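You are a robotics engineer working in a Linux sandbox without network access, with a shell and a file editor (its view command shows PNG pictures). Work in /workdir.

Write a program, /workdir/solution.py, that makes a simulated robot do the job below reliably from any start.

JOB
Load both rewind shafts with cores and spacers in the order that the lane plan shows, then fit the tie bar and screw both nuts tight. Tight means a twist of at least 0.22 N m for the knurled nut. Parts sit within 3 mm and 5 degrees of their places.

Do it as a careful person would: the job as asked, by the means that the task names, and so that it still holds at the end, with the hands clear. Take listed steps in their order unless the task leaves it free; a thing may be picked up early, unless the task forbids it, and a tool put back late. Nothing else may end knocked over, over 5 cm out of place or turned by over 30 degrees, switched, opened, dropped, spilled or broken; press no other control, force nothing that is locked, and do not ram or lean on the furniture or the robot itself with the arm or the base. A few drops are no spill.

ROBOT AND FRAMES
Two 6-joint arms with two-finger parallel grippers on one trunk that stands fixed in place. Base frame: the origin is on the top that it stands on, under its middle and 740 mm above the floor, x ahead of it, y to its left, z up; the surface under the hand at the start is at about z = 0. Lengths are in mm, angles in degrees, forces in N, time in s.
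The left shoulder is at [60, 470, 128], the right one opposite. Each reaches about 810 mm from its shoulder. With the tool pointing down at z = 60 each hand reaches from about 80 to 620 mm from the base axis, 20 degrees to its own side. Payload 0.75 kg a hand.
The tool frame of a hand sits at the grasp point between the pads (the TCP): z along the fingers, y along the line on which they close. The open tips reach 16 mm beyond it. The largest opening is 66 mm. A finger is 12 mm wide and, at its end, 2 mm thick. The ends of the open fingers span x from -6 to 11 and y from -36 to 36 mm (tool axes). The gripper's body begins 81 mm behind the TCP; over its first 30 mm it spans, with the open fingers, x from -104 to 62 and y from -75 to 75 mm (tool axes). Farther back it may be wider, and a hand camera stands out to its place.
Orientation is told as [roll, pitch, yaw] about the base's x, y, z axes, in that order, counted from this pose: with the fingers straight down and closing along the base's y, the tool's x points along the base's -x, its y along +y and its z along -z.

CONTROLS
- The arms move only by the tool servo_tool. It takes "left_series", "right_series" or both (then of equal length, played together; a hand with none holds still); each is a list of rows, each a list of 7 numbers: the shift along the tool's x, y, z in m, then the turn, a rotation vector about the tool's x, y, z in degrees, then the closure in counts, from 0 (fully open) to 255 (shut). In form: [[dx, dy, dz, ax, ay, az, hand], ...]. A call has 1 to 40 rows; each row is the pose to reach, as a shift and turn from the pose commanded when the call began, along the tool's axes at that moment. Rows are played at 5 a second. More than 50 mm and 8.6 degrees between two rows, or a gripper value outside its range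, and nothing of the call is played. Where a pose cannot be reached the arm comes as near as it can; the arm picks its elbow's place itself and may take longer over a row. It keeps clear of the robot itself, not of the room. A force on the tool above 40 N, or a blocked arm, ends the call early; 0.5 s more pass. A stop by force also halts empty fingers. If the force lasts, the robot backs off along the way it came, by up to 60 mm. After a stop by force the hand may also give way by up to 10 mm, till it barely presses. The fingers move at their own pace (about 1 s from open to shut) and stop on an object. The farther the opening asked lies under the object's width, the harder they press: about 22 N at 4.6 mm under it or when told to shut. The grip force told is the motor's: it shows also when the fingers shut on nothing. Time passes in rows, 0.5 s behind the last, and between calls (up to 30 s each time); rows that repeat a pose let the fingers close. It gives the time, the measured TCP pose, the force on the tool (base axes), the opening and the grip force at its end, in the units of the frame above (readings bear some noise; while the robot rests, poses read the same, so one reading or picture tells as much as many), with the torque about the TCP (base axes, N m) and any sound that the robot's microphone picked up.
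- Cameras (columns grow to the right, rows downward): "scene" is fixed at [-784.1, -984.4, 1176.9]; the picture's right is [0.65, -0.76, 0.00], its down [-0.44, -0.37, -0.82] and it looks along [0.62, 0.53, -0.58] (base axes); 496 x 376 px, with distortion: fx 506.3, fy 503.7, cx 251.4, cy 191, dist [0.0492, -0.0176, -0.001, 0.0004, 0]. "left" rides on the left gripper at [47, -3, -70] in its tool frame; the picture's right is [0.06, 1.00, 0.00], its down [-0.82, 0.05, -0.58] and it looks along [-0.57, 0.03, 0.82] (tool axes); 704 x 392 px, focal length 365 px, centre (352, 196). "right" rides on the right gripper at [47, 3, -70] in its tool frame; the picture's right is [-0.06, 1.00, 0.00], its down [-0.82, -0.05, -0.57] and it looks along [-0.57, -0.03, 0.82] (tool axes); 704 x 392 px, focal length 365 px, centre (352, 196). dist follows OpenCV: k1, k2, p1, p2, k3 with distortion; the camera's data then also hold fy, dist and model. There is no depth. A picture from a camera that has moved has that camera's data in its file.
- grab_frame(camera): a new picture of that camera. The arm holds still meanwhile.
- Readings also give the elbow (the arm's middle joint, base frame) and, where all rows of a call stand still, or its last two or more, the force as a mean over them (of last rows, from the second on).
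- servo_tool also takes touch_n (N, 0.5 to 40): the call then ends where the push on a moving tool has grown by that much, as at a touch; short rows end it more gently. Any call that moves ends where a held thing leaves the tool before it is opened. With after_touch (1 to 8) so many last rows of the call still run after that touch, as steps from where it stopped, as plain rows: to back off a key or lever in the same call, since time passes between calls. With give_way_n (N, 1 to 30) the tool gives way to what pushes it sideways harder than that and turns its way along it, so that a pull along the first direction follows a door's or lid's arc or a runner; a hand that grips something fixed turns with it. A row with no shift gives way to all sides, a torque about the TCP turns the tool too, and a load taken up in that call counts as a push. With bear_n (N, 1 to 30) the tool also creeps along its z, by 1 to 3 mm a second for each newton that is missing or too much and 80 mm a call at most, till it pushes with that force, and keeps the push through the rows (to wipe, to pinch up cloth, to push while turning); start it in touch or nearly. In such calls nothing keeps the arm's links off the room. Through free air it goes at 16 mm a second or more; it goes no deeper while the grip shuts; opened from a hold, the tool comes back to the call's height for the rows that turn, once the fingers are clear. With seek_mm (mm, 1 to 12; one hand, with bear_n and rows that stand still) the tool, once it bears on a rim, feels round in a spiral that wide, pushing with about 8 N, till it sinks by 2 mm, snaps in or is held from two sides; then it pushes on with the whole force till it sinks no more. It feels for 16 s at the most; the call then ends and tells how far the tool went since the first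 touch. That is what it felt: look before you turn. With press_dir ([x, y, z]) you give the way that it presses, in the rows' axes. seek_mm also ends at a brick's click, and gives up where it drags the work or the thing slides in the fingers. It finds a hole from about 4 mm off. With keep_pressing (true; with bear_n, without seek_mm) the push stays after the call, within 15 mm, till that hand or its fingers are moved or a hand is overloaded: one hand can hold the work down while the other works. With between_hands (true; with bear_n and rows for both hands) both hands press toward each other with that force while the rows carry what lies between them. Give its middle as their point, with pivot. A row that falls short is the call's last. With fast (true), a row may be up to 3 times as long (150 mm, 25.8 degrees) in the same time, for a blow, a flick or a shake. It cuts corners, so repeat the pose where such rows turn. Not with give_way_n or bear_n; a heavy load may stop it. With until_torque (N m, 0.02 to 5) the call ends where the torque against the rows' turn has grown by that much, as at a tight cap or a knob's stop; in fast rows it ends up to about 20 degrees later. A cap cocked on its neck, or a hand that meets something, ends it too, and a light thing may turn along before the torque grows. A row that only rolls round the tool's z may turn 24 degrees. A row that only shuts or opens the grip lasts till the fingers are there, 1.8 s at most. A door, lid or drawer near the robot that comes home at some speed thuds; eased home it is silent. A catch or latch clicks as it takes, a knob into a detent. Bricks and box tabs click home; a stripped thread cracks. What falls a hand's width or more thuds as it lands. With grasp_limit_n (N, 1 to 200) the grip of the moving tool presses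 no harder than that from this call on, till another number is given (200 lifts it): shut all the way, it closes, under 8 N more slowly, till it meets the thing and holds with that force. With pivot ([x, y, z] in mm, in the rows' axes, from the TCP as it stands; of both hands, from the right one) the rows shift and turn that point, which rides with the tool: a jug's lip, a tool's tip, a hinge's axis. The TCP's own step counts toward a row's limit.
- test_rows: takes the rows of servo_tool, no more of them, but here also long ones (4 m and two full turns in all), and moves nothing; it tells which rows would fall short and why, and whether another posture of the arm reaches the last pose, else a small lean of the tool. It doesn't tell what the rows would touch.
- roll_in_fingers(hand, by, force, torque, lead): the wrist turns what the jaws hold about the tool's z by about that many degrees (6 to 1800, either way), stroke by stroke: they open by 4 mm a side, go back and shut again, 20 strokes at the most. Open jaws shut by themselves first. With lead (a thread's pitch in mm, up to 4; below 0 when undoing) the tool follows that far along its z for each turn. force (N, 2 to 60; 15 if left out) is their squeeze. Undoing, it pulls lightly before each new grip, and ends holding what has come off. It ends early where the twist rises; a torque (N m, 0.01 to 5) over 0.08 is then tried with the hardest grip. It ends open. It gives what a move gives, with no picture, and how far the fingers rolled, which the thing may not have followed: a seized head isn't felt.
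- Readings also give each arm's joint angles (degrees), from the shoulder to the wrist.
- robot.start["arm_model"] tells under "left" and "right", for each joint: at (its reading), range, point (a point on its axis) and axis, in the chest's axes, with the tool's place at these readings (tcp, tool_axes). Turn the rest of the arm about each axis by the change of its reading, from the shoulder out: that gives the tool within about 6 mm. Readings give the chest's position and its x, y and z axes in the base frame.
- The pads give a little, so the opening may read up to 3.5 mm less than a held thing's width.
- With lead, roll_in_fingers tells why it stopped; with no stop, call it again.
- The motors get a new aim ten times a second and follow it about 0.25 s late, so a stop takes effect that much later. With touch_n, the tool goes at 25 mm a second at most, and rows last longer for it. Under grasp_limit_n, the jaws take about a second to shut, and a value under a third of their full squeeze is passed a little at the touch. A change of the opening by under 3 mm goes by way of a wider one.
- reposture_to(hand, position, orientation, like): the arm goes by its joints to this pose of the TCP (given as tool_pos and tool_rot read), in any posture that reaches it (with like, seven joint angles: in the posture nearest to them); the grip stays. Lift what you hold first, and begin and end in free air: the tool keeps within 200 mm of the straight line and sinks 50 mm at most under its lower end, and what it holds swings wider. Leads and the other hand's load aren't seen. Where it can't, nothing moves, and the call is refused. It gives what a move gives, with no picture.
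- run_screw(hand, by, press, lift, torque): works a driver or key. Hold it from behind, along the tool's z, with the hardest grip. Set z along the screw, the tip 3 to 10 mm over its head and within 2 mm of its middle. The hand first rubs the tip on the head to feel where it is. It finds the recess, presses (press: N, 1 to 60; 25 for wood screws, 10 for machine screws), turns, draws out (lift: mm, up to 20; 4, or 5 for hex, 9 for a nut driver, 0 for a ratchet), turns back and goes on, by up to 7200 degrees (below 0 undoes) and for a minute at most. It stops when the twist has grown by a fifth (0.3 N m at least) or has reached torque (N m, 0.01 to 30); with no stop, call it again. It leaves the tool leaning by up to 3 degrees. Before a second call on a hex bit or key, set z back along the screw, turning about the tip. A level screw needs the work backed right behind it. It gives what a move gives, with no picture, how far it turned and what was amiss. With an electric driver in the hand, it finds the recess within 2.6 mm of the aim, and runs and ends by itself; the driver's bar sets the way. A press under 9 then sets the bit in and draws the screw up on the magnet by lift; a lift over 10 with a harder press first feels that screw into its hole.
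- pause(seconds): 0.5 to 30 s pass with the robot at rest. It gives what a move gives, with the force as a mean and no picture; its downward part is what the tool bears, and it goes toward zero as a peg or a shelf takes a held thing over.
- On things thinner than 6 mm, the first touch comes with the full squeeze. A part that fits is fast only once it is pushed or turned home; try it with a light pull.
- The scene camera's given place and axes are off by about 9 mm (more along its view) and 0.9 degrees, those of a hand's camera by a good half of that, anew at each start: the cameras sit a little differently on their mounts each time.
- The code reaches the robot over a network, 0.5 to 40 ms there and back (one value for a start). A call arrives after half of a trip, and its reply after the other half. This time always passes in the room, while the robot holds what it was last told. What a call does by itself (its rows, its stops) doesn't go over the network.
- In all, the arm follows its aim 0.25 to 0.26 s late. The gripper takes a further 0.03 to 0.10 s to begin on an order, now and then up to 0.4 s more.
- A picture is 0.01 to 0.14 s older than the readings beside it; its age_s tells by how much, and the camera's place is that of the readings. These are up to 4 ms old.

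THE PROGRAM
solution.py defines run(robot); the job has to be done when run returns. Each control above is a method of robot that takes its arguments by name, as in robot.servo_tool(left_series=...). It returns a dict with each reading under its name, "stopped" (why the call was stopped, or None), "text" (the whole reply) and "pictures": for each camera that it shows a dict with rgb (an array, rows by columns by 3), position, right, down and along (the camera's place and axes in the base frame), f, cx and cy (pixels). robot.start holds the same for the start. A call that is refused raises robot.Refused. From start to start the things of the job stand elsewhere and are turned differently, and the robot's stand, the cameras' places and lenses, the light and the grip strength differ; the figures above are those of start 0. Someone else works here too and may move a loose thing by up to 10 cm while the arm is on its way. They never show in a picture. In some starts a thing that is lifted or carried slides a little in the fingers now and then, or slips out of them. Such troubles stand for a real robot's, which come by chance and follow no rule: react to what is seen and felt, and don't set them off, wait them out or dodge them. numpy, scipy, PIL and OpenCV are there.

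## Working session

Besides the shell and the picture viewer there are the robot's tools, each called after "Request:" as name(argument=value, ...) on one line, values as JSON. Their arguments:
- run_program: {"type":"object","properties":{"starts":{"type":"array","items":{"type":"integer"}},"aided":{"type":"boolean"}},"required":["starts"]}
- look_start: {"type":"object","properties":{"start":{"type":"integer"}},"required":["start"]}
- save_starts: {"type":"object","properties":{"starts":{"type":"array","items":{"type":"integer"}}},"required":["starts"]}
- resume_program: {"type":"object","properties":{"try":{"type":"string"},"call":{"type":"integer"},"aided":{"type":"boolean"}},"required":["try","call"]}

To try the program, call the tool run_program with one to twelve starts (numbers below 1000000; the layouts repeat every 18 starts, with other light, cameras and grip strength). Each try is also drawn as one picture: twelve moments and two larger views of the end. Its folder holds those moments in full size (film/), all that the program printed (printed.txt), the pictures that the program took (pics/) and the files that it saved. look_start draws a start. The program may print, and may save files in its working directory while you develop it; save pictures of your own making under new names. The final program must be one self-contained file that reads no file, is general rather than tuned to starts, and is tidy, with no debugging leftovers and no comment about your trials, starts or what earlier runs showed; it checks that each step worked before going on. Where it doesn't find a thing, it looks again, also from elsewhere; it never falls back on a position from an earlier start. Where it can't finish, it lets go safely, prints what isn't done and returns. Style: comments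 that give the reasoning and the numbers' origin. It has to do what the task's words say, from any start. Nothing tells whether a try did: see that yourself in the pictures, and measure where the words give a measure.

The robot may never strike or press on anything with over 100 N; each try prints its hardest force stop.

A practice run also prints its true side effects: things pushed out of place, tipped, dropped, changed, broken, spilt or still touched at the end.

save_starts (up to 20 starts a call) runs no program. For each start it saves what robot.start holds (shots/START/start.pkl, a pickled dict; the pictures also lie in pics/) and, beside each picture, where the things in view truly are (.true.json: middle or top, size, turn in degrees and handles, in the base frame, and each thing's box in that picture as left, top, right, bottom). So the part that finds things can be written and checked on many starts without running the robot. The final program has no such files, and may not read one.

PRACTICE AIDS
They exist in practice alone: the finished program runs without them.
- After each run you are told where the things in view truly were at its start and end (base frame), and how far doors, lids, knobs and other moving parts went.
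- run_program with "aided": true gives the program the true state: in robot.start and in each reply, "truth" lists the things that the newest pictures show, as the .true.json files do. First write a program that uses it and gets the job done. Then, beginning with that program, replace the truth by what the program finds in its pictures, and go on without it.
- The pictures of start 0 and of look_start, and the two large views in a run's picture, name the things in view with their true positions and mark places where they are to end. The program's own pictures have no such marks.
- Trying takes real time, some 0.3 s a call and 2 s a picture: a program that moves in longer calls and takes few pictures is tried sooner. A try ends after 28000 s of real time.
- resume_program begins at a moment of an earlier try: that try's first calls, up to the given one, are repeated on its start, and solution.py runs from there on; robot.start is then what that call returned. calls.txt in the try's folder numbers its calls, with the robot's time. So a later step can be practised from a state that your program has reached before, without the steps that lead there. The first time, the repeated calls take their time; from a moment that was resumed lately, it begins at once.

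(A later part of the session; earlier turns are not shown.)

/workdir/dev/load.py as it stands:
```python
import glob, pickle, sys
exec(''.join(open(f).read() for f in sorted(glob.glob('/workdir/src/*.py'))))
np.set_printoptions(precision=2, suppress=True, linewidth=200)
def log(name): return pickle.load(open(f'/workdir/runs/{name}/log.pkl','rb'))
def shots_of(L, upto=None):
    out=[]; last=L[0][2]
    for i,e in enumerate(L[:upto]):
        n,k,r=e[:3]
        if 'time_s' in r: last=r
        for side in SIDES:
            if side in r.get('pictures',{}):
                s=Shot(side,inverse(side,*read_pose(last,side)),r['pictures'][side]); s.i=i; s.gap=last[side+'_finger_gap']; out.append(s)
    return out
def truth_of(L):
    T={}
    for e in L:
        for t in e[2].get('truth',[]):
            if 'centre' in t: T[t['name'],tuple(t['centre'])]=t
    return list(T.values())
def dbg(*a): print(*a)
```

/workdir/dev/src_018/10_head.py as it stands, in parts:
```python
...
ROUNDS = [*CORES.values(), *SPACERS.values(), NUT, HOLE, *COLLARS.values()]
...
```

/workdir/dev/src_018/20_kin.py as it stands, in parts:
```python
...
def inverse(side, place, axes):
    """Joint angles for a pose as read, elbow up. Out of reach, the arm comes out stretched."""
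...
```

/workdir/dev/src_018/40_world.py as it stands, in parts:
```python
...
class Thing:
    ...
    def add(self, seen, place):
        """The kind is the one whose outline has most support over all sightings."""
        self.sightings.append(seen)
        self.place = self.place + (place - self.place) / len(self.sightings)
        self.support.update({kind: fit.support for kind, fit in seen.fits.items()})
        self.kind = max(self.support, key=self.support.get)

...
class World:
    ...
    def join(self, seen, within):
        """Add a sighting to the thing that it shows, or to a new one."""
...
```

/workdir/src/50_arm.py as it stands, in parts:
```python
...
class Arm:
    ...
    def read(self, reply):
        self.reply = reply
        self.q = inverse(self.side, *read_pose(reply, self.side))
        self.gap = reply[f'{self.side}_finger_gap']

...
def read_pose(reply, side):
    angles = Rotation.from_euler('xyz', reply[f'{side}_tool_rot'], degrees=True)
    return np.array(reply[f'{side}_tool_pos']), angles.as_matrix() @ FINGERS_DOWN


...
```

Request:
run_program(starts=[0,1,2,4,5,6,7,8,9,10,11,12], aided=true)

```text
start 0: the program crashed; ended at 533 s after 289 calls; force stops 0; side effects: none; picture: runs/019_start0/film.png
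truly, at the start (base frame, mm): narrow core middle [250.0, 264.0, 8.0], turned -79.0 degrees; narrow spacer middle [281.0, -30.0, 8.0], turned 132.0 degrees; medium spacer middle [279.0, -164.0, 11.0], turned -82.0 degrees; medium core middle [407.0, 259.0, 11.0], turned 80.0 degrees; narrow core middle [125.0, 123.0, 8.0], turned 129.0 degrees; narrow spacer middle [503.0, -9.0, 8.0], turned 95.0 degrees; wide spacer middle [315.0, -354.0, 15.0], turned 66.0 degrees; wide core middle [383.0, 159.0, 15.0], turned 114.0 degrees; medium core middle [235.0, -266.0, 11.0], turned 131.0 degrees; medium spacer middle [494.0, 123.0, 11.0], turned -104.0 degrees; tie bar middle [162.0, -95.0, 6.0], turned -126.0 degrees; knurled nut middle [276.0, 102.0, 9.0], turned 149.0 degrees; knurled nut middle [415.0, -228.0, 9.0], turned -171.0 degrees; lane plan middle [646.0, -340.0, 133.0], turned -96.0 degrees
truly, at the end (base frame, mm): narrow core middle [364.0, 38.0, 64.0], turned -81.0 degrees; narrow spacer middle [364.0, -78.0, 27.0], turned 6.0 degrees; medium spacer middle [364.0, -78.0, 113.0], turned -113.0 degrees; medium core middle [364.0, 38.0, 113.0], turned 80.0 degrees; narrow core middle [364.0, 38.0, 27.0], turned 155.0 degrees; narrow spacer middle [364.0, -78.0, 64.0], turned 94.0 degrees; wide spacer middle [364.0, 38.0, 87.0], turned 96.0 degrees; wide core middle [364.0, -78.0, 87.0], turned 101.0 degrees; medium core middle [364.0, -78.0, 46.0], turned 130.0 degrees; medium spacer middle [364.0, 38.0, 46.0], turned -133.0 degrees; tie bar middle [364.0, -19.0, 130.0], turned -90.0 degrees; knurled nut middle [276.0, 102.0, 9.0], turned 149.0 degrees; knurled nut middle [415.0, -228.0, 9.0], turned -171.0 degrees; leaflet middle [664.0, 234.0, 133.0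], turned -90.0 degrees; lane plan middle [646.0, -340.0, 133.0], turned -96.0 degrees
Traceback (most recent call last):
  File "solution.py", line 1444, in run
    try: _run(Rec(robot))
         ~~~~^^^^^^^^^^^^
  File "solution.py", line 1415, in run
    steps[0][1]()
    ~~~~~~~~~~~^^
  File "solution.py", line 1277, in fit_bar
    if self.bar_seated():
       ~~~~~~~~~~~~~~~^^
  File "solution.py", line 1304, in bar_seated
    off = shot.fit_bar((centre - camera) @ view, view.T @ axes)
          ^^^^^^^^^^^^
AttributeError: 'Shot' object has no attribute 'fit_bar'. Did you mean: 'fit_part'?

start 1: the program crashed; ended at 512 s after 275 calls; force stops 0; side effects: none; picture: runs/019_start1/film.png
truly, at the start (base frame, mm): narrow core middle [114.0, 124.0, 8.0], turned 27.0 degrees; narrow spacer middle [193.0, -184.0, 8.0], turned -154.0 degrees; medium spacer middle [403.0, -211.0, 11.0], turned -114.0 degrees; medium core middle [426.0, 314.0, 11.0], turned -30.0 degrees; narrow core middle [512.0, -85.0, 8.0], turned -84.0 degrees; narrow spacer middle [169.0, -289.0, 8.0], turned 157.0 degrees; wide spacer middle [534.0, 50.0, 15.0], turned -144.0 degrees; wide core middle [111.0, -48.0, 15.0], turned 80.0 degrees; medium core middle [482.0, -368.0, 11.0], turned 89.0 degrees; medium spacer middle [475.0, 159.0, 11.0], turned -35.0 degrees; tie bar middle [245.0, 23.0, 6.0], turned 94.0 degrees; knurled nut middle [251.0, -304.0, 9.0], turned 80.0 degrees; leaflet middle [643.0, 317.0, 133.0], turned -93.0 degrees
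truly, at the end (base frame, mm): narrow core middle [364.0, 38.0, 27.0], turned 59.0 degrees; narrow spacer middle [364.0, -78.0, 27.0], turned -157.0 degrees; medium spacer middle [364.0, -78.0, 113.0], turned -103.0 degrees; medium core middle [364.0, 38.0, 113.0], turned -142.0 degrees; narrow core middle [364.0, 38.0, 64.0], turned -69.0 degrees; narrow spacer middle [364.0, -78.0, 64.0], turned 171.0 degrees; wide spacer middle [364.0, 38.0, 87.0], turned -144.0 degrees; wide core middle [364.0, -78.0, 87.0], turned 36.0 degrees; medium core middle [364.0, -78.0, 46.0], turned 106.0 degrees; medium spacer middle [364.0, 38.0, 46.0], turned -35.0 degrees; tie bar middle [365.0, -19.0, 130.0], turned 90.0 degrees; knurled nut middle [268.0, 282.0, 9.0], turned -42.0 degrees; knurled nut middle [251.0, -304.0, 9.0], turned 80.0 degrees; lane plan middle [663.0, -260.0, 133.0], turned -90.0 degrees; leaflet middle [643.0, 317.0, 133.0], turned -93.0 degrees
Traceback (most recent call last):
  File "solution.py", line 1444, in run
    try: _run(Rec(robot))
         ~~~~^^^^^^^^^^^^
  File "solution.py", line 1415, in run
    steps[0][1]()
    ~~~~~~~~~~~^^
  File "solution.py", line 1277, in fit_bar
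    if self.bar_seated():
       ~~~~~~~~~~~~~~~^^
  File "solution.py", line 1304, in bar_seated
    off = shot.fit_bar((centre - camera) @ view, view.T @ axes)
          ^^^^^^^^^^^^
AttributeError: 'Shot' object has no attribute 'fit_bar'. Did you mean: 'fit_part'?

start 2: the program crashed; ended at 519 s after 283 calls; force stops 0; side effects: none; picture: runs/019_start2/film.png
truly, at the start (base frame, mm): narrow core middle [90.0, -85.0, 8.0], turned -42.0 degrees; narrow spacer middle [249.0, -170.0, 8.0], turned -165.0 degrees; medium spacer middle [285.0, -388.0, 11.0], turned 67.0 degrees; medium core middle [59.0, 139.0, 11.0], turned 17.0 degrees; narrow core middle [246.0, -33.0, 8.0], turned -164.0 degrees; narrow spacer middle [360.0, -239.0, 8.0], turned -64.0 degrees; wide spacer middle [466.0, -214.0, 15.0], turned 58.0 degrees; wide core middle [231.0, 58.0, 15.0], turned -149.0 degrees; medium core middle [420.0, -391.0, 11.0], turned -73.0 degrees; medium spacer middle [457.0, 324.0, 11.0], turned 112.0 degrees; tie bar middle [492.0, 96.0, 6.0], turned 104.0 degrees; knurled nut middle [301.0, 191.0, 9.0], turned -117.0 degrees; knurled nut middle [531.0, -78.0, 9.0], turned 65.0 degrees; leaflet middle [663.0, 230.0, 133.0], turned -90.0 degrees
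truly, at the end (base frame, mm): narrow core middle [364.0, 38.0, 64.0], turned -28.0 degrees; narrow spacer middle [364.0, -78.0, 27.0], turned 163.0 degrees; medium spacer middle [364.0, -78.0, 113.0], turned 92.0 degrees; medium core middle [364.0, 38.0, 113.0], turned 35.0 degrees; narrow core middle [364.0, 38.0, 27.0], turned -130.0 degrees; narrow spacer middle [364.0, -78.0, 64.0], turned -49.0 degrees; wide spacer middle [364.0, 38.0, 87.0], turned 88.0 degrees; wide core middle [364.0, -78.0, 87.0], turned -180.0 degrees; medium core middle [364.0, -78.0, 46.0], turned 47.0 degrees; medium spacer middle [364.0, 38.0, 46.0], turned 98.0 degrees; tie bar middle [365.0, -20.0, 130.0], turned 90.0 degrees; knurled nut middle [301.0, 191.0, 9.0], turned -117.0 degrees; knurled nut middle [531.0, -78.0, 9.0], turned 65.0 degrees; leaflet middle [663.0, 230.0, 133.0], turned -90.0 degrees; lane plan middle [653.0, -308.0, 133.0], turned -87.0 degrees
Traceback (most recent call last):
  File "solution.py", line 1444, in run
    try: _run(Rec(robot))
         ~~~~^^^^^^^^^^^^
  File "solution.py", line 1415, in run
    steps[0][1]()
    ~~~~~~~~~~~^^
  File "solution.py", line 1277, in fit_bar
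    if self.bar_seated():
       ~~~~~~~~~~~~~~~^^
  File "solution.py", line 1304, in bar_seated
    off = shot.fit_bar((centre - camera) @ view, view.T @ axes)
          ^^^^^^^^^^^^
AttributeError: 'Shot' object has no attribute 'fit_bar'. Did you mean: 'fit_part'?

start 4: the program crashed; ended at 519 s after 282 calls; force stops 0; side effects: none; picture: runs/019_start4/film.png
truly, at the start (base frame, mm): narrow spacer middle [485.0, -108.0, 8.0], turned 130.0 degrees; medium spacer middle [188.0, -166.0, 11.0], turned 152.0 degrees; medium core middle [453.0, 308.0, 11.0], turned -9.0 degrees; narrow core middle [243.0, 63.0, 8.0], turned 59.0 degrees; narrow spacer middle [292.0, -203.0, 8.0], turned 12.0 degrees; wide spacer middle [366.0, -372.0, 15.0], turned -106.0 degrees; wide core middle [363.0, 367.0, 15.0], turned 90.0 degrees; medium core middle [249.0, -404.0, 11.0], turned 23.0 degrees; medium spacer middle [468.0, 217.0, 11.0], turned 100.0 degrees; tie bar middle [149.0, -41.0, 6.0], turned 15.0 degrees; knurled nut middle [472.0, 87.0, 9.0], turned -108.0 degrees; knurled nut middle [496.0, -286.0, 9.0], turned -96.0 degrees; leaflet middle [641.0, 217.0, 133.0], turned -95.0 degrees; lane plan middle [661.0, -224.0, 133.0], turned -89.0 degrees
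truly, at the end (base frame, mm): narrow core middle [364.0, 38.0, 27.0], turned 150.0 degrees; narrow spacer middle [364.0, -78.0, 64.0], turned 122.0 degrees; medium core middle [364.0, 38.0, 113.0], turned -118.0 degrees; narrow core middle [364.0, 38.0, 64.0], turned 60.0 degrees; narrow spacer middle [364.0, -78.0, 27.0], turned 29.0 degrees; wide spacer middle [364.0, 38.0, 87.0], turned -61.0 degrees; wide core middle [364.0, -78.0, 87.0], turned 29.0 degrees; medium core middle [364.0, -78.0, 46.0], turned 54.0 degrees; medium spacer middle [364.0, 38.0, 46.0], turned 21.0 degrees; tie bar middle [364.0, -20.0, 130.0], turned 90.0 degrees; knurled nut middle [472.0, 87.0, 9.0], turned -108.0 degrees; knurled nut middle [496.0, -286.0, 9.0], turned -96.0 degrees; lane plan middle [661.0, -224.0, 133.0], turned -89.0 degrees; leaflet middle [641.0, 217.0, 133.0], turned -95.0 degrees
Traceback (most recent call last):
  File "solution.py", line 1444, in run
    try: _run(Rec(robot))
         ~~~~^^^^^^^^^^^^
  File "solution.py", line 1415, in run
    steps[0][1]()
    ~~~~~~~~~~~^^
  File "solution.py", line 1277, in fit_bar
    if self.bar_seated():
       ~~~~~~~~~~~~~~~^^
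  File "solution.py", line 1304, in bar_seated
    off = shot.fit_bar((centre - camera) @ view, view.T @ axes)
          ^^^^^^^^^^^^
AttributeError: 'Shot' object has no attribute 'fit_bar'. Did you mean: 'fit_part'?

start 5: the program crashed; ended at 513 s after 288 calls; force stops 0; side effects: none; picture: runs/019_start5/film.png
truly, at the start (base frame, mm): narrow core middle [72.0, -106.0, 8.0], turned 11.0 degrees; narrow spacer middle [249.0, -323.0, 8.0], turned -21.0 degrees; medium spacer middle [387.0, -297.0, 11.0], turned 81.0 degrees; medium core middle [423.0, 255.0, 11.0], turned 72.0 degrees; narrow core middle [176.0, -147.0, 8.0], turned -8.0 degrees; narrow spacer middle [258.0, -237.0, 8.0], turned 22.0 degrees; wide spacer middle [447.0, -376.0, 15.0], turned 169.0 degrees; wide core middle [268.0, 145.0, 15.0], turned 2.0 degrees; medium core middle [364.0, -455.0, 11.0], turned 110.0 degrees; medium spacer middle [490.0, 119.0, 11.0], turned -48.0 degrees; tie bar middle [499.0, -97.0, 6.0], turned 96.0 degrees; knurled nut middle [365.0, 139.0, 9.0], turned -7.0 degrees; knurled nut middle [456.0, -251.0, 9.0], turned 88.0 degrees; leaflet middle [666.0, 110.0, 133.0], turned -89.0 degrees; lane plan middle [622.0, -398.0, 133.0], turned -85.0 degrees
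truly, at the end (base frame, mm): narrow core middle [364.0, -62.0, 64.0], turned 86.0 degrees; narrow spacer middle [364.0, -178.0, 27.0], turned -22.0 degrees; medium spacer middle [364.0, -62.0, 46.0], turned 73.0 degrees; medium core middle [364.0, -62.0, 113.0], turned 44.0 degrees; narrow core middle [364.0, -62.0, 27.0], turned -25.0 degrees; narrow spacer middle [364.0, -178.0, 64.0], turned 82.0 degrees; wide spacer middle [364.0, -62.0, 87.0], turned -171.0 degrees; wide core middle [364.0, -178.0, 87.0], turned -28.0 degrees; medium core middle [364.0, -178.0, 46.0], turned 149.0 degrees; medium spacer middle [364.0, -178.0, 113.0], turned -61.0 degrees; tie bar middle [364.0, -120.0, 130.0], turned 90.0 degrees; knurled nut middle [365.0, 139.0, 9.0], turned -7.0 degrees; knurled nut middle [456.0, -251.0, 9.0], turned 88.0 degrees; leaflet middle [666.0, 110.0, 133.0], turned -89.0 degrees; lane plan middle [622.0, -398.0, 133.0], turned -85.0 degrees
Traceback (most recent call last):
  File "solution.py", line 1444, in run
    try: _run(Rec(robot))
         ~~~~^^^^^^^^^^^^
  File "solution.py", line 1415, in run
    steps[0][1]()
    ~~~~~~~~~~~^^
  File "solution.py", line 1277, in fit_bar
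    if self.bar_seated():
       ~~~~~~~~~~~~~~~^^
  File "solution.py", line 1304, in bar_seated
    off = shot.fit_bar((centre - camera) @ view, view.T @ axes)
          ^^^^^^^^^^^^
AttributeError: 'Shot' object has no attribute 'fit_bar'. Did you mean: 'fit_part'?

start 6: the program crashed; ended at 527 s after 285 calls; force stops 0; side effects: none; picture: runs/019_start6/film.png
truly, at the start (base frame, mm): narrow core middle [435.0, 193.0, 8.0], turned -4.0 degrees; narrow spacer middle [345.0, -165.0, 8.0], turned -2.0 degrees; medium spacer middle [262.0, -212.0, 11.0], turned -150.0 degrees; medium core middle [403.0, 458.0, 11.0], turned 12.0 degrees; narrow core middle [471.0, 94.0, 8.0], turned 164.0 degrees; narrow spacer middle [416.0, -327.0, 8.0], turned 51.0 degrees; wide spacer middle [495.0, 0.0, 15.0], turned 103.0 degrees; wide core middle [210.0, 103.0, 15.0], turned -82.0 degrees; medium core middle [246.0, -318.0, 11.0], turned -172.0 degrees; medium spacer middle [171.0, 187.0, 11.0], turned -136.0 degrees; tie bar middle [185.0, -42.0, 6.0], turned 70.0 degrees; knurled nut middle [373.0, 312.0, 9.0], turned -115.0 degrees; knurled nut middle [484.0, -190.0, 9.0], turned 132.0 degrees; leaflet middle [661.0, 214.0, 133.0], turned -91.0 degrees
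truly, at the end (base frame, mm): narrow core middle [364.0, 88.0, 27.0], turned -91.0 degrees; narrow spacer middle [364.0, -28.0, 27.0], turned 13.0 degrees; medium spacer middle [364.0, -28.0, 113.0], turned -151.0 degrees; medium core middle [364.0, 88.0, 113.0], turned -2.0 degrees; narrow core middle [364.0, 88.0, 64.0], turned -150.0 degrees; narrow spacer middle [364.0, -28.0, 64.0], turned 74.0 degrees; wide spacer middle [364.0, 88.0, 87.0], turned 119.0 degrees; wide core middle [364.0, -28.0, 87.0], turned -113.0 degrees; medium core middle [364.0, -28.0, 46.0], turned -162.0 degrees; medium spacer middle [364.0, 88.0, 46.0], turned -106.0 degrees; tie bar middle [364.0, 30.0, 130.0], turned 90.0 degrees; knurled nut middle [373.0, 312.0, 9.0], turned -115.0 degrees; knurled nut middle [484.0, -190.0, 9.0], turned 132.0 degrees; leaflet middle [661.0, 214.0, 133.0], turned -91.0 degrees; lane plan middle [663.0, -210.0, 133.0], turned -90.0 degrees
Traceback (most recent call last):
  File "solution.py", line 1444, in run
    try: _run(Rec(robot))
         ~~~~^^^^^^^^^^^^
  File "solution.py", line 1415, in run
    steps[0][1]()
    ~~~~~~~~~~~^^
  File "solution.py", line 1277, in fit_bar
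    if self.bar_seated():
       ~~~~~~~~~~~~~~~^^
  File "solution.py", line 1304, in bar_seated
    off = shot.fit_bar((centre - camera) @ view, view.T @ axes)
          ^^^^^^^^^^^^
AttributeError: 'Shot' object has no attribute 'fit_bar'. Did you mean: 'fit_part'?

start 7: the program ran to its end; ended at 390 s after 206 calls; force stops 0; side effects: none; picture: runs/019_start7/film.png
truly, at the start (base frame, mm): narrow core middle [269.0, 84.0, 8.0], turned -53.0 degrees; narrow spacer middle [401.0, -337.0, 8.0], turned 109.0 degrees; medium spacer middle [180.0, 86.0, 11.0], turned 138.0 degrees; medium core middle [493.0, 343.0, 11.0], turned -145.0 degrees; narrow core middle [310.0, 259.0, 8.0], turned -56.0 degrees; narrow spacer middle [356.0, -215.0, 8.0], turned 125.0 degrees; wide spacer middle [132.0, -296.0, 15.0], turned -59.0 degrees; wide core middle [445.0, 161.0, 15.0], turned 63.0 degrees; medium core middle [222.0, -386.0, 11.0], turned -80.0 degrees; medium spacer middle [497.0, 52.0, 11.0], turned -111.0 degrees; tie bar middle [185.0, -77.0, 6.0], turned 117.0 degrees; knurled nut middle [215.0, 257.0, 9.0], turned 79.0 degrees; knurled nut middle [456.0, -254.0, 9.0], turned 122.0 degrees; lane plan middle [667.0, -258.0, 133.0], turned -90.0 degrees; leaflet middle [663.0, 159.0, 133.0], turned -92.0 degrees
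truly, at the end (base frame, mm): narrow core middle [364.0, 38.0, 64.0], turned 68.0 degrees; narrow spacer middle [364.0, -78.0, 65.0], turned 139.0 degrees; medium spacer middle [364.0, 38.0, 46.0], turned 139.0 degrees; medium core middle [493.0, 343.0, 11.0], turned -145.0 degrees; narrow core middle [364.0, 38.0, 27.0], turned -70.0 degrees; narrow spacer middle [364.0, -78.0, 28.0], turned 139.0 degrees; wide spacer middle [364.0, 38.0, 87.0], turned -150.0 degrees; wide core middle [445.0, 161.0, 15.0], turned 63.0 degrees; medium core middle [364.0, -78.0, 46.0], turned -48.0 degrees; medium spacer middle [497.0, 52.0, 11.0], turned -111.0 degrees; tie bar middle [185.0, -77.0, 6.0], turned 117.0 degrees; knurled nut middle [215.0, 257.0, 9.0], turned 79.0 degrees; knurled nut middle [456.0, -254.0, 9.0], turned 122.0 degrees
Stopped: no hand can get at the core 30 mm. Not done: core 30 mm on shaft B, core 22 mm on shaft A, spacer 22 mm on shaft B, tie bar, nut A, nut B, last check of nut A.

start 8: the program crashed; ended at 570 s after 307 calls; force stops 0; side effects: none; picture: runs/019_start8/film.png
truly, at the start (base frame, mm): narrow core middle [214.0, 268.0, 8.0], turned 73.0 degrees; narrow spacer middle [371.0, -277.0, 8.0], turned -28.0 degrees; medium spacer middle [310.0, -84.0, 11.0], turned 162.0 degrees; medium core middle [84.0, 166.0, 11.0], turned -38.0 degrees; narrow core middle [470.0, 360.0, 8.0], turned 2.0 degrees; narrow spacer middle [221.0, -240.0, 8.0], turned 26.0 degrees; wide spacer middle [333.0, -172.0, 15.0], turned 27.0 degrees; wide core middle [478.0, 474.0, 15.0], turned -142.0 degrees; medium core middle [515.0, -66.0, 11.0], turned 167.0 degrees; medium spacer middle [394.0, 297.0, 11.0], turned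 9.0 degrees; tie bar middle [201.0, 49.0, 6.0], turned -72.0 degrees; knurled nut middle [476.0, 83.0, 9.0], turned 141.0 degrees; knurled nut middle [465.0, -146.0, 9.0], turned 130.0 degrees; leaflet middle [663.0, 280.0, 133.0], turned -88.0 degrees; lane plan middle [663.0, -160.0, 133.0], turned -90.0 degrees
truly, at the end (base frame, mm): narrow core middle [364.0, 138.0, 27.0], turned 90.0 degrees; narrow spacer middle [364.0, 22.0, 27.0], turned 7.0 degrees; medium spacer middle [364.0, 22.0, 113.0], turned 164.0 degrees; medium core middle [364.0, 22.0, 46.0], turned 7.0 degrees; narrow core middle [364.0, 138.0, 64.0], turned 1.0 degrees; narrow spacer middle [364.0, 22.0, 64.0], turned 26.0 degrees; wide spacer middle [364.0, 138.0, 87.0], turned 54.0 degrees; wide core middle [364.0, 22.0, 87.0], turned -171.0 degrees; medium spacer middle [364.0, 138.0, 46.0], turned -5.0 degrees; tie bar middle [365.0, 80.0, 130.0], turned -90.0 degrees; knurled nut middle [476.0, 83.0, 9.0], turned 141.0 degrees; knurled nut middle [465.0, -146.0, 9.0], turned 130.0 degrees; leaflet middle [663.0, 280.0, 133.0], turned -88.0 degrees; lane plan middle [663.0, -160.0, 133.0], turned -90.0 degrees
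Traceback (most recent call last):
  File "solution.py", line 1444, in run
    try: _run(Rec(robot))
         ~~~~^^^^^^^^^^^^
  File "solution.py", line 1415, in run
    steps[0][1]()
    ~~~~~~~~~~~^^
  File "solution.py", line 1277, in fit_bar
    if self.bar_seated():
       ~~~~~~~~~~~~~~~^^
  File "solution.py", line 1304, in bar_seated
    off = shot.fit_bar((centre - camera) @ view, view.T @ axes)
          ^^^^^^^^^^^^
AttributeError: 'Shot' object has no attribute 'fit_bar'. Did you mean: 'fit_part'?

start 9: the program crashed; ended at 531 s after 290 calls; force stops 0; side effects: none; picture: runs/019_start9/film.png
truly, at the start (base frame, mm): narrow core middle [512.0, 122.0, 8.0], turned -80.0 degrees; narrow spacer middle [308.0, -443.0, 8.0], turned 99.0 degrees; medium spacer middle [278.0, 187.0, 11.0], turned -137.0 degrees; medium core middle [79.0, 177.0, 11.0], turned -51.0 degrees; narrow core middle [481.0, 44.0, 8.0], turned -67.0 degrees; narrow spacer middle [313.0, -350.0, 8.0], turned 108.0 degrees; wide spacer middle [172.0, -230.0, 15.0], turned -135.0 degrees; wide core middle [312.0, 307.0, 15.0], turned -71.0 degrees; medium core middle [183.0, -147.0, 11.0], turned -175.0 degrees; medium spacer middle [392.0, 301.0, 11.0], turned -174.0 degrees; tie bar middle [458.0, -173.0, 6.0], turned -87.0 degrees; knurled nut middle [474.0, 206.0, 9.0], turned 6.0 degrees; knurled nut middle [376.0, -206.0, 9.0], turned 97.0 degrees; leaflet middle [671.0, 231.0, 133.0], turned -90.0 degrees
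truly, at the end (base frame, mm): narrow core middle [364.0, 38.0, 27.0], turned -97.0 degrees; narrow spacer middle [364.0, -78.0, 27.0], turned 147.0 degrees; medium spacer middle [364.0, 38.0, 46.0], turned -136.0 degrees; medium core middle [364.0, 38.0, 113.0], turned -21.0 degrees; narrow core middle [364.0, 38.0, 64.0], turned -98.0 degrees; narrow spacer middle [364.0, -78.0, 64.0], turned 124.0 degrees; wide spacer middle [364.0, 38.0, 87.0], turned -135.0 degrees; wide core middle [364.0, -78.0, 87.0], turned -102.0 degrees; medium core middle [364.0, -78.0, 46.0], turned 176.0 degrees; medium spacer middle [364.0, -78.0, 113.0], turned 157.0 degrees; tie bar middle [364.0, -20.0, 130.0], turned -90.0 degrees; knurled nut middle [474.0, 206.0, 9.0], turned 6.0 degrees; knurled nut middle [376.0, -206.0, 9.0], turned 97.0 degrees; leaflet middle [671.0, 231.0, 133.0], turned -90.0 degrees; lane plan middle [613.0, -331.0, 133.0], turned -85.0 degrees
Traceback (most recent call last):
  File "solution.py", line 1444, in run
    try: _run(Rec(robot))
         ~~~~^^^^^^^^^^^^
  File "solution.py", line 1415, in run
    steps[0][1]()
    ~~~~~~~~~~~^^
  File "solution.py", line 1277, in fit_bar
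    if self.bar_seated():
       ~~~~~~~~~~~~~~~^^
  File "solution.py", line 1304, in bar_seated
    off = shot.fit_bar((centre - camera) @ view, view.T @ axes)
          ^^^^^^^^^^^^
AttributeError: 'Shot' object has no attribute 'fit_bar'. Did you mean: 'fit_part'?

start 10: the program crashed; ended at 530 s after 296 calls; force stops 0; side effects: none; picture: runs/019_start10/film.png
truly, at the start (base frame, mm): narrow core middle [168.0, 303.0, 8.0], turned -165.0 degrees; narrow spacer middle [75.0, -98.0, 8.0], turned -53.0 degrees; medium spacer middle [450.0, 17.0, 11.0], turned -42.0 degrees; medium core middle [425.0, 355.0, 11.0], turned 31.0 degrees; narrow core middle [248.0, 197.0, 8.0], turned 3.0 degrees; narrow spacer middle [204.0, -162.0, 8.0], turned 110.0 degrees; wide spacer middle [202.0, -28.0, 15.0], turned 68.0 degrees; wide core middle [256.0, 279.0, 15.0], turned 99.0 degrees; medium core middle [452.0, -126.0, 11.0], turned 167.0 degrees; medium spacer middle [418.0, 153.0, 11.0], turned -130.0 degrees; tie bar middle [102.0, 92.0, 6.0], turned -100.0 degrees; knurled nut middle [196.0, 77.0, 9.0], turned 165.0 degrees; knurled nut middle [345.0, -175.0, 9.0], turned -70.0 degrees; leaflet middle [615.0, 202.0, 133.0], turned -92.0 degrees; lane plan middle [605.0, -210.0, 133.0], turned -90.0 degrees
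truly, at the end (base frame, mm): narrow core middle [314.0, 88.0, 27.0], turned -163.0 degrees; narrow spacer middle [314.0, -28.0, 64.0], turned 22.0 degrees; medium spacer middle [314.0, -28.0, 113.0], turned -72.0 degrees; medium core middle [314.0, 88.0, 113.0], turned 15.0 degrees; narrow core middle [314.0, 88.0, 64.0], turned 47.0 degrees; narrow spacer middle [314.0, -28.0, 27.0], turned 107.0 degrees; wide spacer middle [314.0, 88.0, 87.0], turned 112.0 degrees; wide core middle [314.0, -28.0, 87.0], turned 69.0 degrees; medium core middle [314.0, -28.0, 46.0], turned -178.0 degrees; medium spacer middle [314.0, 88.0, 46.0], turned 126.0 degrees; tie bar middle [315.0, 30.0, 130.0], turned -90.0 degrees; knurled nut middle [196.0, 77.0, 9.0], turned 165.0 degrees; leaflet middle [615.0, 202.0, 133.0], turned -92.0 degrees; lane plan middle [605.0, -210.0, 133.0], turned -90.0 degrees
Traceback (most recent call last):
  File "solution.py", line 1444, in run
    try: _run(Rec(robot))
         ~~~~^^^^^^^^^^^^
  File "solution.py", line 1415, in run
    steps[0][1]()
    ~~~~~~~~~~~^^
  File "solution.py", line 1277, in fit_bar
    if self.bar_seated():
       ~~~~~~~~~~~~~~~^^
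  File "solution.py", line 1304, in bar_seated
    off = shot.fit_bar((centre - camera) @ view, view.T @ axes)
          ^^^^^^^^^^^^
AttributeError: 'Shot' object has no attribute 'fit_bar'. Did you mean: 'fit_part'?

start 11: the program crashed; ended at 504 s after 272 calls; force stops 0; side effects: none; picture: runs/019_start11/film.png
truly, at the start (base frame, mm): narrow core middle [233.0, 125.0, 8.0], turned -104.0 degrees; narrow spacer middle [502.0, -164.0, 8.0], turned -52.0 degrees; medium spacer middle [362.0, -187.0, 11.0], turned 8.0 degrees; medium core middle [512.0, 147.0, 11.0], turned -56.0 degrees; narrow core middle [515.0, 288.0, 8.0], turned 44.0 degrees; narrow spacer middle [435.0, -281.0, 8.0], turned 98.0 degrees; wide spacer middle [252.0, -281.0, 15.0], turned 84.0 degrees; wide core middle [394.0, 152.0, 15.0], turned 147.0 degrees; medium core middle [332.0, -258.0, 11.0], turned 179.0 degrees; medium spacer middle [414.0, 285.0, 11.0], turned 68.0 degrees; tie bar middle [189.0, -93.0, 6.0], turned -115.0 degrees; knurled nut middle [455.0, 8.0, 9.0], turned -44.0 degrees; knurled nut middle [380.0, -385.0, 9.0], turned 33.0 degrees; leaflet middle [663.0, 230.0, 133.0], turned -90.0 degrees; lane plan middle [666.0, -268.0, 133.0], turned -89.0 degrees
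truly, at the end (base frame, mm): narrow core middle [364.0, 38.0, 27.0], turned -85.0 degrees; narrow spacer middle [364.0, -78.0, 64.0], turned -70.0 degrees; medium spacer middle [364.0, -78.0, 113.0], turned 3.0 degrees; medium core middle [364.0, 38.0, 113.0], turned -41.0 degrees; narrow core middle [364.0, 38.0, 64.0], turned 45.0 degrees; narrow spacer middle [364.0, -78.0, 27.0], turned 97.0 degrees; wide spacer middle [364.0, 38.0, 87.0], turned 99.0 degrees; wide core middle [364.0, -78.0, 87.0], turned 133.0 degrees; medium core middle [364.0, -78.0, 46.0], turned 178.0 degrees; medium spacer middle [364.0, 38.0, 46.0], turned 66.0 degrees; tie bar middle [365.0, -21.0, 130.0], turned -90.0 degrees; knurled nut middle [455.0, 8.0, 9.0], turned -44.0 degrees; knurled nut middle [380.0, -385.0, 9.0], turned 33.0 degrees; leaflet middle [663.0, 230.0, 133.0], turned -90.0 degrees; lane plan middle [666.0, -268.0, 133.0], turned -89.0 degrees
Traceback (most recent call last):
  File "solution.py", line 1444, in run
    try: _run(Rec(robot))
         ~~~~^^^^^^^^^^^^
  File "solution.py", line 1415, in run
    steps[0][1]()
    ~~~~~~~~~~~^^
  File "solution.py", line 1277, in fit_bar
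    if self.bar_seated():
       ~~~~~~~~~~~~~~~^^
  File "solution.py", line 1304, in bar_seated
    off = shot.fit_bar((centre - camera) @ view, view.T @ axes)
          ^^^^^^^^^^^^
AttributeError: 'Shot' object has no attribute 'fit_bar'. Did you mean: 'fit_part'?

start 12: the program crashed; ended at 556 s after 307 calls; force stops 0; side effects: none; picture: runs/019_start12/film.png
truly, at the start (base frame, mm): narrow core middle [184.0, -11.0, 8.0], turned 62.0 degrees; narrow spacer middle [213.0, -479.0, 8.0], turned -95.0 degrees; medium spacer middle [124.0, -310.0, 11.0], turned -75.0 degrees; medium core middle [454.0, 272.0, 11.0], turned 171.0 degrees; narrow core middle [378.0, 117.0, 8.0], turned -69.0 degrees; narrow spacer middle [442.0, -301.0, 8.0], turned -161.0 degrees; wide spacer middle [477.0, -149.0, 15.0], turned -109.0 degrees; wide core middle [318.0, 290.0, 15.0], turned 58.0 degrees; medium core middle [268.0, -255.0, 11.0], turned 177.0 degrees; medium spacer middle [495.0, 26.0, 11.0], turned 76.0 degrees; tie bar middle [129.0, -171.0, 6.0], turned -122.0 degrees; knurled nut middle [285.0, 21.0, 9.0], turned 17.0 degrees; knurled nut middle [475.0, -384.0, 9.0], turned 136.0 degrees; leaflet middle [667.0, 76.0, 133.0], turned -90.0 degrees
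truly, at the end (base frame, mm): narrow core middle [364.0, -62.0, 27.0], turned 26.0 degrees; narrow spacer middle [364.0, -178.0, 64.0], turned -50.0 degrees; medium spacer middle [364.0, -62.0, 46.0], turned -90.0 degrees; medium core middle [364.0, -62.0, 113.0], turned 131.0 degrees; narrow core middle [364.0, -62.0, 64.0], turned -84.0 degrees; narrow spacer middle [364.0, -178.0, 27.0], turned -161.0 degrees; wide spacer middle [364.0, -62.0, 87.0], turned -109.0 degrees; wide core middle [364.0, -178.0, 87.0], turned -28.0 degrees; medium core middle [364.0, -178.0, 46.0], turned -138.0 degrees; medium spacer middle [364.0, -178.0, 113.0], turned 76.0 degrees; tie bar middle [364.0, -120.0, 130.0], turned -90.0 degrees; knurled nut middle [285.0, 21.0, 9.0], turned 17.0 degrees; knurled nut middle [475.0, -384.0, 9.0], turned 136.0 degrees; leaflet middle [667.0, 76.0, 133.0], turned -90.0 degrees; lane plan middle [652.0, -432.0, 133.0], turned -90.0 degrees
Traceback (most recent call last):
  File "solution.py", line 1444, in run
    try: _run(Rec(robot))
         ~~~~^^^^^^^^^^^^
  File "solution.py", line 1415, in run
    steps[0][1]()
    ~~~~~~~~~~~^^
  File "solution.py", line 1277, in fit_bar
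    if self.bar_seated():
       ~~~~~~~~~~~~~~~^^
  File "solution.py", line 1304, in bar_seated
    off = shot.fit_bar((centre - camera) @ view, view.T @ axes)
          ^^^^^^^^^^^^
AttributeError: 'Shot' object has no attribute 'fit_bar'. Did you mean: 'fit_part'?
```

```bash
cd /workdir && sed -i 's/off = shot.fit_bar((centre - camera)/off = shot.fit_part(HOLE, (centre - camera)/' src/60_job.py && cat > dev/lint.py <<'E'
import ast,glob,numpy as np,cv2,itertools,builtins,collections
from scipy.spatial.transform import Rotation
src=''.join(l for f in sorted(glob.glob('/workdir/src/*.py')) for l in open(f) if not l.rstrip().endswith('# DEV'))
T=ast.parse(src); defs=set(); used=collections.Counter(); stores=set(); attrs=set()
for n in ast.walk(T):
    if isinstance(n,(ast.FunctionDef,ast.ClassDef)): defs.add(n.name)
    if isinstance(n,ast.Attribute):
        if isinstance(n.ctx,ast.Store): defs.add(n.attr)
        else: used[n.attr]+=1; attrs.add(n.attr)
    if isinstance(n,ast.Name):
        if isinstance(n.ctx,ast.Store): stores.add(n.id)
        else: used[n.id]+=1
    if isinstance(n,ast.arg): stores.add(n.arg)
    if isinstance(n,ast.alias): stores.add(n.asname or n.name)
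    if isinstance(n,ast.ExceptHandler) and n.name: stores.add(n.name)
    if isinstance(n,ast.Call) and getattr(n.func,'id','')=='namedtuple': defs|=set(n.args[1].value.split())
lib=set(sum((dir(o) for o in (np,np.linalg,np.ndarray,cv2,itertools,Rotation,dict,list,str,set,collections.Counter)),[]))|{'servo_tool','grab_frame','test_rows','Refused','start','x','jac','_replace','pause'}
print('unknown attrs',attrs-defs-lib)
print('unknown names',{n.id for n in ast.walk(T) if isinstance(n,ast.Name)}-defs-stores-set(dir(builtins)))
print('unused',[d for d in defs|stores if not used[d]])
print('long',[(i+1,len(l)) for i,l in enumerate(src.split('\n')) if len(l)>100])
E
python3 dev/lint.py; cat > dev/ev.sh <<'E'
#!/bin/bash
for d in /workdir/runs/$1*; do echo "== $(basename $d) $(tail -1 $d/out.txt | cut -c1-60)"; grep -E "STOPPED|SLIPPED|TIPPED|AGAIN|NO LINE|NOT THERE|put down|Trouble|Error|fit .* 0\.[0-5][0-9]*$|fit .* 0\.6[0-2]?$" $d/out.txt | grep -v "torque grew" | cut -c1-${2:-150}; done
E
chmod +x dev/ev.sh; dev/ev.sh 019; grep -v settle runs/019_start7/out.txt | tail -32 | cut -c1-300; head -1 runs/019_start7/out.txt
```

```text
unknown attrs {'SPREAD'}
unknown names set()
unused ['run', 'SHAFT_RADIUS', '__init__', '_']
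long [(205, 101), (347, 102), (580, 109), (620, 101), (632, 102), (653, 101), (891, 102), (913, 104), (922, 103), (945, 102), (1072, 101), (1080, 101), (1195, 101), (1257, 101)]
== 019_start0 [289 533s] real 600.34 cpu 51.77
AttributeError: 'Shot' object has no attribute 'fit_bar'. Did you mean: 'fit_part'?
== 019_start1 [275 512s] real 580.24 cpu 49.11
AttributeError: 'Shot' object has no attribute 'fit_bar'. Did you mean: 'fit_part'?
== 019_start10 [296 530s] real 583.14 cpu 51.8
AttributeError: 'Shot' object has no attribute 'fit_bar'. Did you mean: 'fit_part'?
== 019_start11 [272 504s] real 596.48 cpu 51.63
[76 141s] NOT THERE [('collar A', array([368.41,  34.31])), ('spacer 15 mm', array([ 497.73, -111.2 ]))]
AttributeError: 'Shot' object has no attribute 'fit_bar'. Did you mean: 'fit_part'?
== 019_start12 [307 556s] real 614.86 cpu 55.88
[133 241s] NOT THERE [('core 15 mm', array([382.78, 118.04])), ('spacer 22 mm', array([504.21,  23.11]))]
[205 363s] put down [205. -25.   0.] -75
[239 429s] NOT THERE [('core 22 mm', array([457.68, 274.37])), ('core 30 mm', array([205.06, -25.34]))]
AttributeError: 'Shot' object has no attribute 'fit_bar'. Did you mean: 'fit_part'?
== 019_start2 [283 519s] real 591.87 cpu 49.95
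AttributeError: 'Shot' object has no attribute 'fit_bar'. Did you mean: 'fit_part'?
== 019_start4 [282 518s] real 612.51 cpu 50.91
[101 185s] NOT THERE [('collar B', array([371.27, -75.39])), ('core 30 mm', array([439.34, 271.81]))]
AttributeError: 'Shot' object has no attribute 'fit_bar'. Did you mean: 'fit_part'?
== 019_start5 [288 513s] real 596.87 cpu 52.5
[166 301s] NOT THERE [('nut', array([ 460.2 , -248.57])), ('core 22 mm', array([ 368.78, -454.44]))]
[232 420s] put down [230. -75.   0.] -60
AttributeError: 'Shot' object has no attribute 'fit_bar'. Did you mean: 'fit_part'?
== 019_start6 [285 527s] real 600.28 cpu 49.41
AttributeError: 'Shot' object has no attribute 'fit_bar'. Did you mean: 'fit_part'?
== 019_start7 [206 390s] real 445.45 cpu 39.64
[98 183s] NOT THERE [('nut', array([ 459.11, -251.19])), ('core 15 mm', array([428.22, 178.84]))]
    raise Trouble(f'no hand can get at the {kind.name}')
<run_path>.Trouble: no hand can get at the core 30 mm
== 019_start8 [307 570s] real 653.97 cpu 57.43
[174 319s] put down [130. -25.   0.] 30
[189 351s] NOT THERE [('spacer 30 mm', array([130.37, -23.63])), ('spacer 30 mm', array([164.72, -61.58]))]
[238 441s] put down [130. -25.   0.] 105
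AttributeError: 'Shot' object has no attribute 'fit_bar'. Did you mean: 'fit_part'?
== 019_start9 [290 531s] real 590.87 cpu 49.97
[82 146s] NOT THERE [('spacer 22 mm', array([404.32, 299.56])), ('tie bar', array([ 469.18, -236.68]))]
AttributeError: 'Shot' object has no attribute 'fit_bar'. Did you mean: 'fit_part'?
[167 317s] gripped 49.9 33.1 [ 3.52  0.25 11.25]
[169 321s] fit spacer 15 mm [-0.4  -0.06  0.62  0.01 -0.  ] 0.9
[176 331s] fit spacer 15 mm [-0.03  0.04  0.3   0.75  0.02] 0.94
[177 334s] lowered 107.0 [ 0.2  -0.54  0.  ] 49.9 [([364.0, -79.0, 113.0], 0)]
[178 334s] fit spacer 15 mm [-0.02  0.02  0.02  0.09  0.  ] 0.82
[179 337s] lowered 58.5 [-0.07 -0.38  0.03] 49.9 [([364.0, -78.0, 64.0], 0)]
[182 343s] SEATED .########################..................................................................
[182 343s] STEP spacer 30 mm on shaft A
[182 343s] plan spacer 30 mm 7.43 [ 133.97 -295.25] right 150 16 60
[191 359s] gripped 50.9 32.9 [ 3.6   1.22 16.34]
[193 364s] fit spacer 30 mm [-0.84 -0.07  0.63  0.86 -0.01] 0.98
[199 372s] fit spacer 30 mm [-0.02  0.    0.02 -0.02  0.  ] 0.97
[200 376s] lowered 107.0 [0.42 0.08 3.97] 50.9 [([364.0, 38.0, 124.0], 1)]
[201 376s] fit spacer 30 mm [ 0.   -0.    0.    0.12 -0.  ] 0.95
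[202 380s] lowered 73.5 [ 0.6  -0.05  5.19] 50.9 [([364.0, 38.0, 92.0], 1)]
[205 385s] SEATED .#######################################....................................
[205 385s] STEP core 30 mm on shaft B
[205 385s] Traceback (most recent call last):
  File "solution.py", line 1415, in run
    steps[0][1]()
    ~~~~~~~~~~~^^
  File "solution.py", line 1228, in load_ring
    self.install(kind, goal, ALL_ROUND, partial(self.slide_on, collar, lowest))
    ~~~~~~~~~~~~^^^^^^^^^^^^^^^^^^^^^^^^^^^^^^^^^^^^^^^^^^^^^^^^^^^^^^^^^^^^^^^
  File "solution.py", line 1108, in install
    part, arm, yaw, lean, goal_yaw = self.plan(kind, goal, yaws)
                                     ~~~~~~~~~^^^^^^^^^^^^^^^^^^
  File "solution.py", line 1094, in plan
    raise Trouble(f'no hand can get at the {kind.name}')
<run_path>.Trouble: no hand can get at the core 30 mm

[206 390s] real 445.45 cpu 39.64
[51 78s] [('core 30 mm', [445.4, 166.3], 11), ('core 15 mm', [308.7, 264.1], 8), ('spacer 22 mm', [179.0, 89.4], 12), ('nut', [213.1, 261.1], 9), ('core 15 mm', [268.6, 87.8], 11), ('core 22 mm', [224.8, -386.3], 6), ('spacer 30 mm', [133.9, -296.0], 7), ('spacer 22 mm', [499.1, 57.4], 13), ('tie bar', [211.9, -127.1], 6), ('core 22 mm', [492.3, 349.8], 7), ('collar A', [364.7, 41.9], 8), ('collar B', [365.6, -75.1], 9), ('tie bar', [158.5, -23.3], 6), ('spacer 15 mm', [358.9, -212.5], 8), ('spacer 15 mm', [405.3, -335.8], 7), ('nut', [459.7, -251.6], 7)]
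```

```bash
cd /workdir && grep -v -E "settle|fit |lowered|SEATED|gripped" runs/019_start7/out.txt | sed -n 12,40p | cut -c1-200; python3 - <<'E'
exec(open('dev/load.py').read())
S=pickle.load(open('runs/019_start7/state7.pkl','rb'))
for p,there,ss in S['things']:
    c=Counter()
    for _,_,f in ss: c.update({ROUNDS[k].name:round(v[2]) for k,v in f.items()})
    print(p,there,len(ss),dict(c))
L=log('019_start7')
for t in truth_of(L):
    if t['centre'][2]<20: print(t['name'],t['centre'])
E
for s in 0 1 2 6 10; do python3 - <<E
exec(open('dev/load.py').read())
L=log('019_start$s')
print($s,[(t['name'],t['centre']) for t in truth_of(L) if t['centre'][2]<16][13:])
E
done
```

```text
[53 92s] STEP core 15 mm on shaft A
[53 92s] plan core 15 mm 4.93 [308.65 264.07] left -45 0 -60
[74 132s] STEP spacer 15 mm on shaft B
[74 132s] plan spacer 15 mm 3.55 [ 358.82 -212.3 ] right 45 0 60
[93 171s] STEP spacer 22 mm on shaft A
[93 171s] plan spacer 22 mm 4.85 [179.    89.27] left -90 0 -60
[98 183s] NOT THERE [('nut', array([ 459.11, -251.19])), ('core 15 mm', array([428.22, 178.84]))]
[100 186s] plan spacer 22 mm 6.65 [202.84 165.94] left -60 0 -60
[118 218s] STEP core 22 mm on shaft B
[118 218s] plan core 22 mm 3.67 [ 224.79 -385.57] right 30 0 60
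[138 258s] STEP core 15 mm on shaft A
[138 258s] plan core 15 mm 3.84 [268.37  87.32] left -180 0 -60
[159 301s] STEP spacer 15 mm on shaft B
[159 301s] plan spacer 15 mm 1.63 [ 404.33 -335.1 ] right 30 0 60
[182 343s] STEP spacer 30 mm on shaft A
[182 343s] plan spacer 30 mm 7.43 [ 133.97 -295.25] right 150 16 60
[205 385s] STEP core 30 mm on shaft B
[205 385s] Traceback (most recent call last):
  File "solution.py", line 1415, in run
    steps[0][1]()
    ~~~~~~~~~~~^^
  File "solution.py", line 1228, in load_ring
    self.install(kind, goal, ALL_ROUND, partial(self.slide_on, collar, lowest))
    ~~~~~~~~~~~~^^^^^^^^^^^^^^^^^^^^^^^^^^^^^^^^^^^^^^^^^^^^^^^^^^^^^^^^^^^^^^^
  File "solution.py", line 1108, in install
    part, arm, yaw, lean, goal_yaw = self.plan(kind, goal, yaws)
                                     ~~~~~~~~~^^^^^^^^^^^^^^^^^^
  File "solution.py", line 1094, in plan
    raise Trouble(f'no hand can get at the {kind.name}')
[444.6  165.75] True 14 {'core 30 mm': 4523, 'core 22 mm': 579, 'core 15 mm': 294}
[308.22 263.35] False 9 {'core 15 mm': 3914, 'core 22 mm': 2559, 'core 30 mm': 987}
[178.79  88.92] False 12 {'spacer 22 mm': 5283}
[212.73 260.46] True 9 {'nut': 1806}
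[268.03  87.31] False 17 {'core 15 mm': 7184, 'core 22 mm': 3146, 'core 30 mm': 452}
[ 224.8  -385.28] False 7 {'core 22 mm': 2897, 'core 15 mm': 602, 'core 30 mm': 636}
[ 133.71 -295.21] False 9 {'spacer 30 mm': 3547}
[497.86  57.09] True 20 {'spacer 22 mm': 7754}
[ 211.51 -126.68] True 7 {'tie bar': 310}
[491.31 348.84] True 8 {'core 15 mm': 292, 'core 22 mm': 2147, 'core 30 mm': 224}
[363.81  41.59] True 16 {'collar A': 3913}
[364.72 -75.02] True 17 {'collar B': 4264}
[157.98 -23.35] True 14 {'tie bar': 866}
[ 357.94 -212.26] False 10 {'spacer 15 mm': 4705}
[ 404.22 -334.81] False 11 {'spacer 15 mm': 4085}
[ 458.15 -251.01] True 10 {'nut': 2118}
[427.59 178.58] True 1 {'core 15 mm': 192, 'core 22 mm': 158}
[202.61 166.1 ] False 2 {'spacer 22 mm': 1371}
[453.63 179.96] True 1 {'core 15 mm': 187, 'core 22 mm': 184, 'core 30 mm': 174}
narrow core [269.0, 84.0, 8.0]
narrow spacer [401.0, -337.0, 8.0]
medium spacer [180.0, 86.0, 11.0]
medium core [493.0, 343.0, 11.0]
narrow core [310.0, 259.0, 8.0]
narrow spacer [356.0, -215.0, 8.0]
wide spacer [132.0, -296.0, 15.0]
wide core [445.0, 161.0, 15.0]
medium core [222.0, -386.0, 11.0]
medium spacer [497.0, 52.0, 11.0]
tie bar [185.0, -77.0, 6.0]
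knurled nut [215.0, 257.0, 9.0]
knurled nut [456.0, -254.0, 9.0]
medium spacer [205.0, 163.0, 11.0]
medium core [223.0, -387.0, 11.0]
narrow core [269.0, 83.0, 8.0]
wide spacer [133.0, -295.0, 15.0]
0 [('narrow core', [127.0, 124.0, 8.0]), ('medium core', [235.0, -265.0, 11.0]), ('narrow spacer', [501.0, -7.0, 8.0]), ('wide spacer', [315.0, -353.0, 15.0]), ('medium core', [408.0, 260.0, 11.0])]
1 [('narrow spacer', [194.0, -185.0, 8.0]), ('wide spacer', [535.0, 49.0, 15.0]), ('wide core', [110.0, -48.0, 15.0]), ('medium core', [425.0, 315.0, 11.0]), ('medium spacer', [404.0, -212.0, 11.0]), ('tie bar', [244.0, 23.0, 6.0])]
2 [('narrow core', [245.0, -33.0, 8.0]), ('narrow spacer', [250.0, -170.0, 8.0]), ('narrow core', [91.0, -84.0, 8.0]), ('wide core', [232.0, 58.0, 15.0]), ('medium core', [60.0, 140.0, 11.0]), ('tie bar', [491.0, 95.0, 6.0])]
6 [('narrow core', [434.0, 193.0, 8.0]), ('narrow spacer', [344.0, -164.0, 8.0]), ('medium core', [246.0, -319.0, 11.0]), ('wide spacer', [494.0, 0.0, 15.0]), ('wide core', [211.0, 103.0, 15.0]), ('medium core', [402.0, 457.0, 11.0]), ('medium spacer', [263.0, -212.0, 11.0]), ('tie bar', [186.0, -42.0, 6.0])]
10 [('narrow core', [167.0, 303.0, 8.0]), ('narrow spacer', [203.0, -162.0, 8.0]), ('medium spacer', [419.0, 152.0, 11.0]), ('narrow core', [249.0, 195.0, 8.0]), ('narrow spacer', [76.0, -97.0, 8.0]), ('medium core', [424.0, 354.0, 11.0]), ('medium spacer', [450.0, 16.0, 11.0])]
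```

```bash
cd /workdir && cat > dev/ghosts.py <<'E'
exec(open('/workdir/dev/load.py').read())
import os
for d in sorted(glob.glob(f'/workdir/runs/{sys.argv[1]}*')):
    name=os.path.basename(d); L=log(name); T=[t for t in truth_of(L) if t['centre'][2]<20]
    S=max((pickle.load(open(f,'rb')) for f in glob.glob(d+'/state*.pkl')),key=lambda S:S['call'])
    for p,there,ss in S['things']:
        c=Counter()
        for _,_,f in ss: c.update({ROUNDS[k].name:round(v[2]) for k,v in f.items()})
        k=max(c,key=c.get)
        if 'collar' in k and len(ss)>3: continue
        dist=min([abs(norm(p-t['centre'][:2])-58*('bar' in k)) for t in T if k.split()[0] in t['name']],default=99)
        if dist>13:
            calls=[i for i,e in enumerate(L) if e[0]=='servo_tool' and abs(inverse(ss[0][0],*read_pose(e[2],ss[0][0]))-ss[0][1]).max()<1e-6]
            print(name,p,there,len(ss),dict(c),round(dist),[c+1 for c in calls])
E
python3 dev/ghosts.py 019; python3 dev/ghosts.py 018
```

```text
019_start0 [279.96  98.69] True 2 {'tie bar': 111} 169 [71]
019_start0 [370.7  170.55] True 1 {'core 15 mm': 191, 'core 22 mm': 171, 'core 30 mm': 165} 17 [143]
019_start1 [104.7  -25.23] True 1 {'core 15 mm': 195, 'core 22 mm': 183} 23 [58]
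019_start11 [365.6   35.59] True 1 {'collar A': 345} 99 [58]
019_start12 [285.68  28.14] True 1 {'tie bar': 44} 195 [247]
019_start2 [ 413.57 -368.58] True 1 {'core 15 mm': 76} 23 [117]
019_start4 [369.21 -76.46] True 1 {'collar B': 329} 99 [83]
019_start4 [437.98 271.22] True 1 {'core 30 mm': 85} 39 [96]
019_start7 [427.59 178.58] True 1 {'core 15 mm': 192, 'core 22 mm': 158} 25 [58]
019_start7 [453.63 179.96] True 1 {'core 15 mm': 187, 'core 22 mm': 184, 'core 30 mm': 174} 21 [205]
019_start9 [502.28 191.05] True 1 {'tie bar': 38} 309 [210]
018_start15 [325.66 -15.48] True 1 {'collar A': 262} 99 [58]
018_start16 [ 415.4  -208.62] True 1 {'core 15 mm': 95} 147 [249]
018_start17 [ 96.91 -42.35] True 1 {'spacer 22 mm': 181} 34 [58]
```

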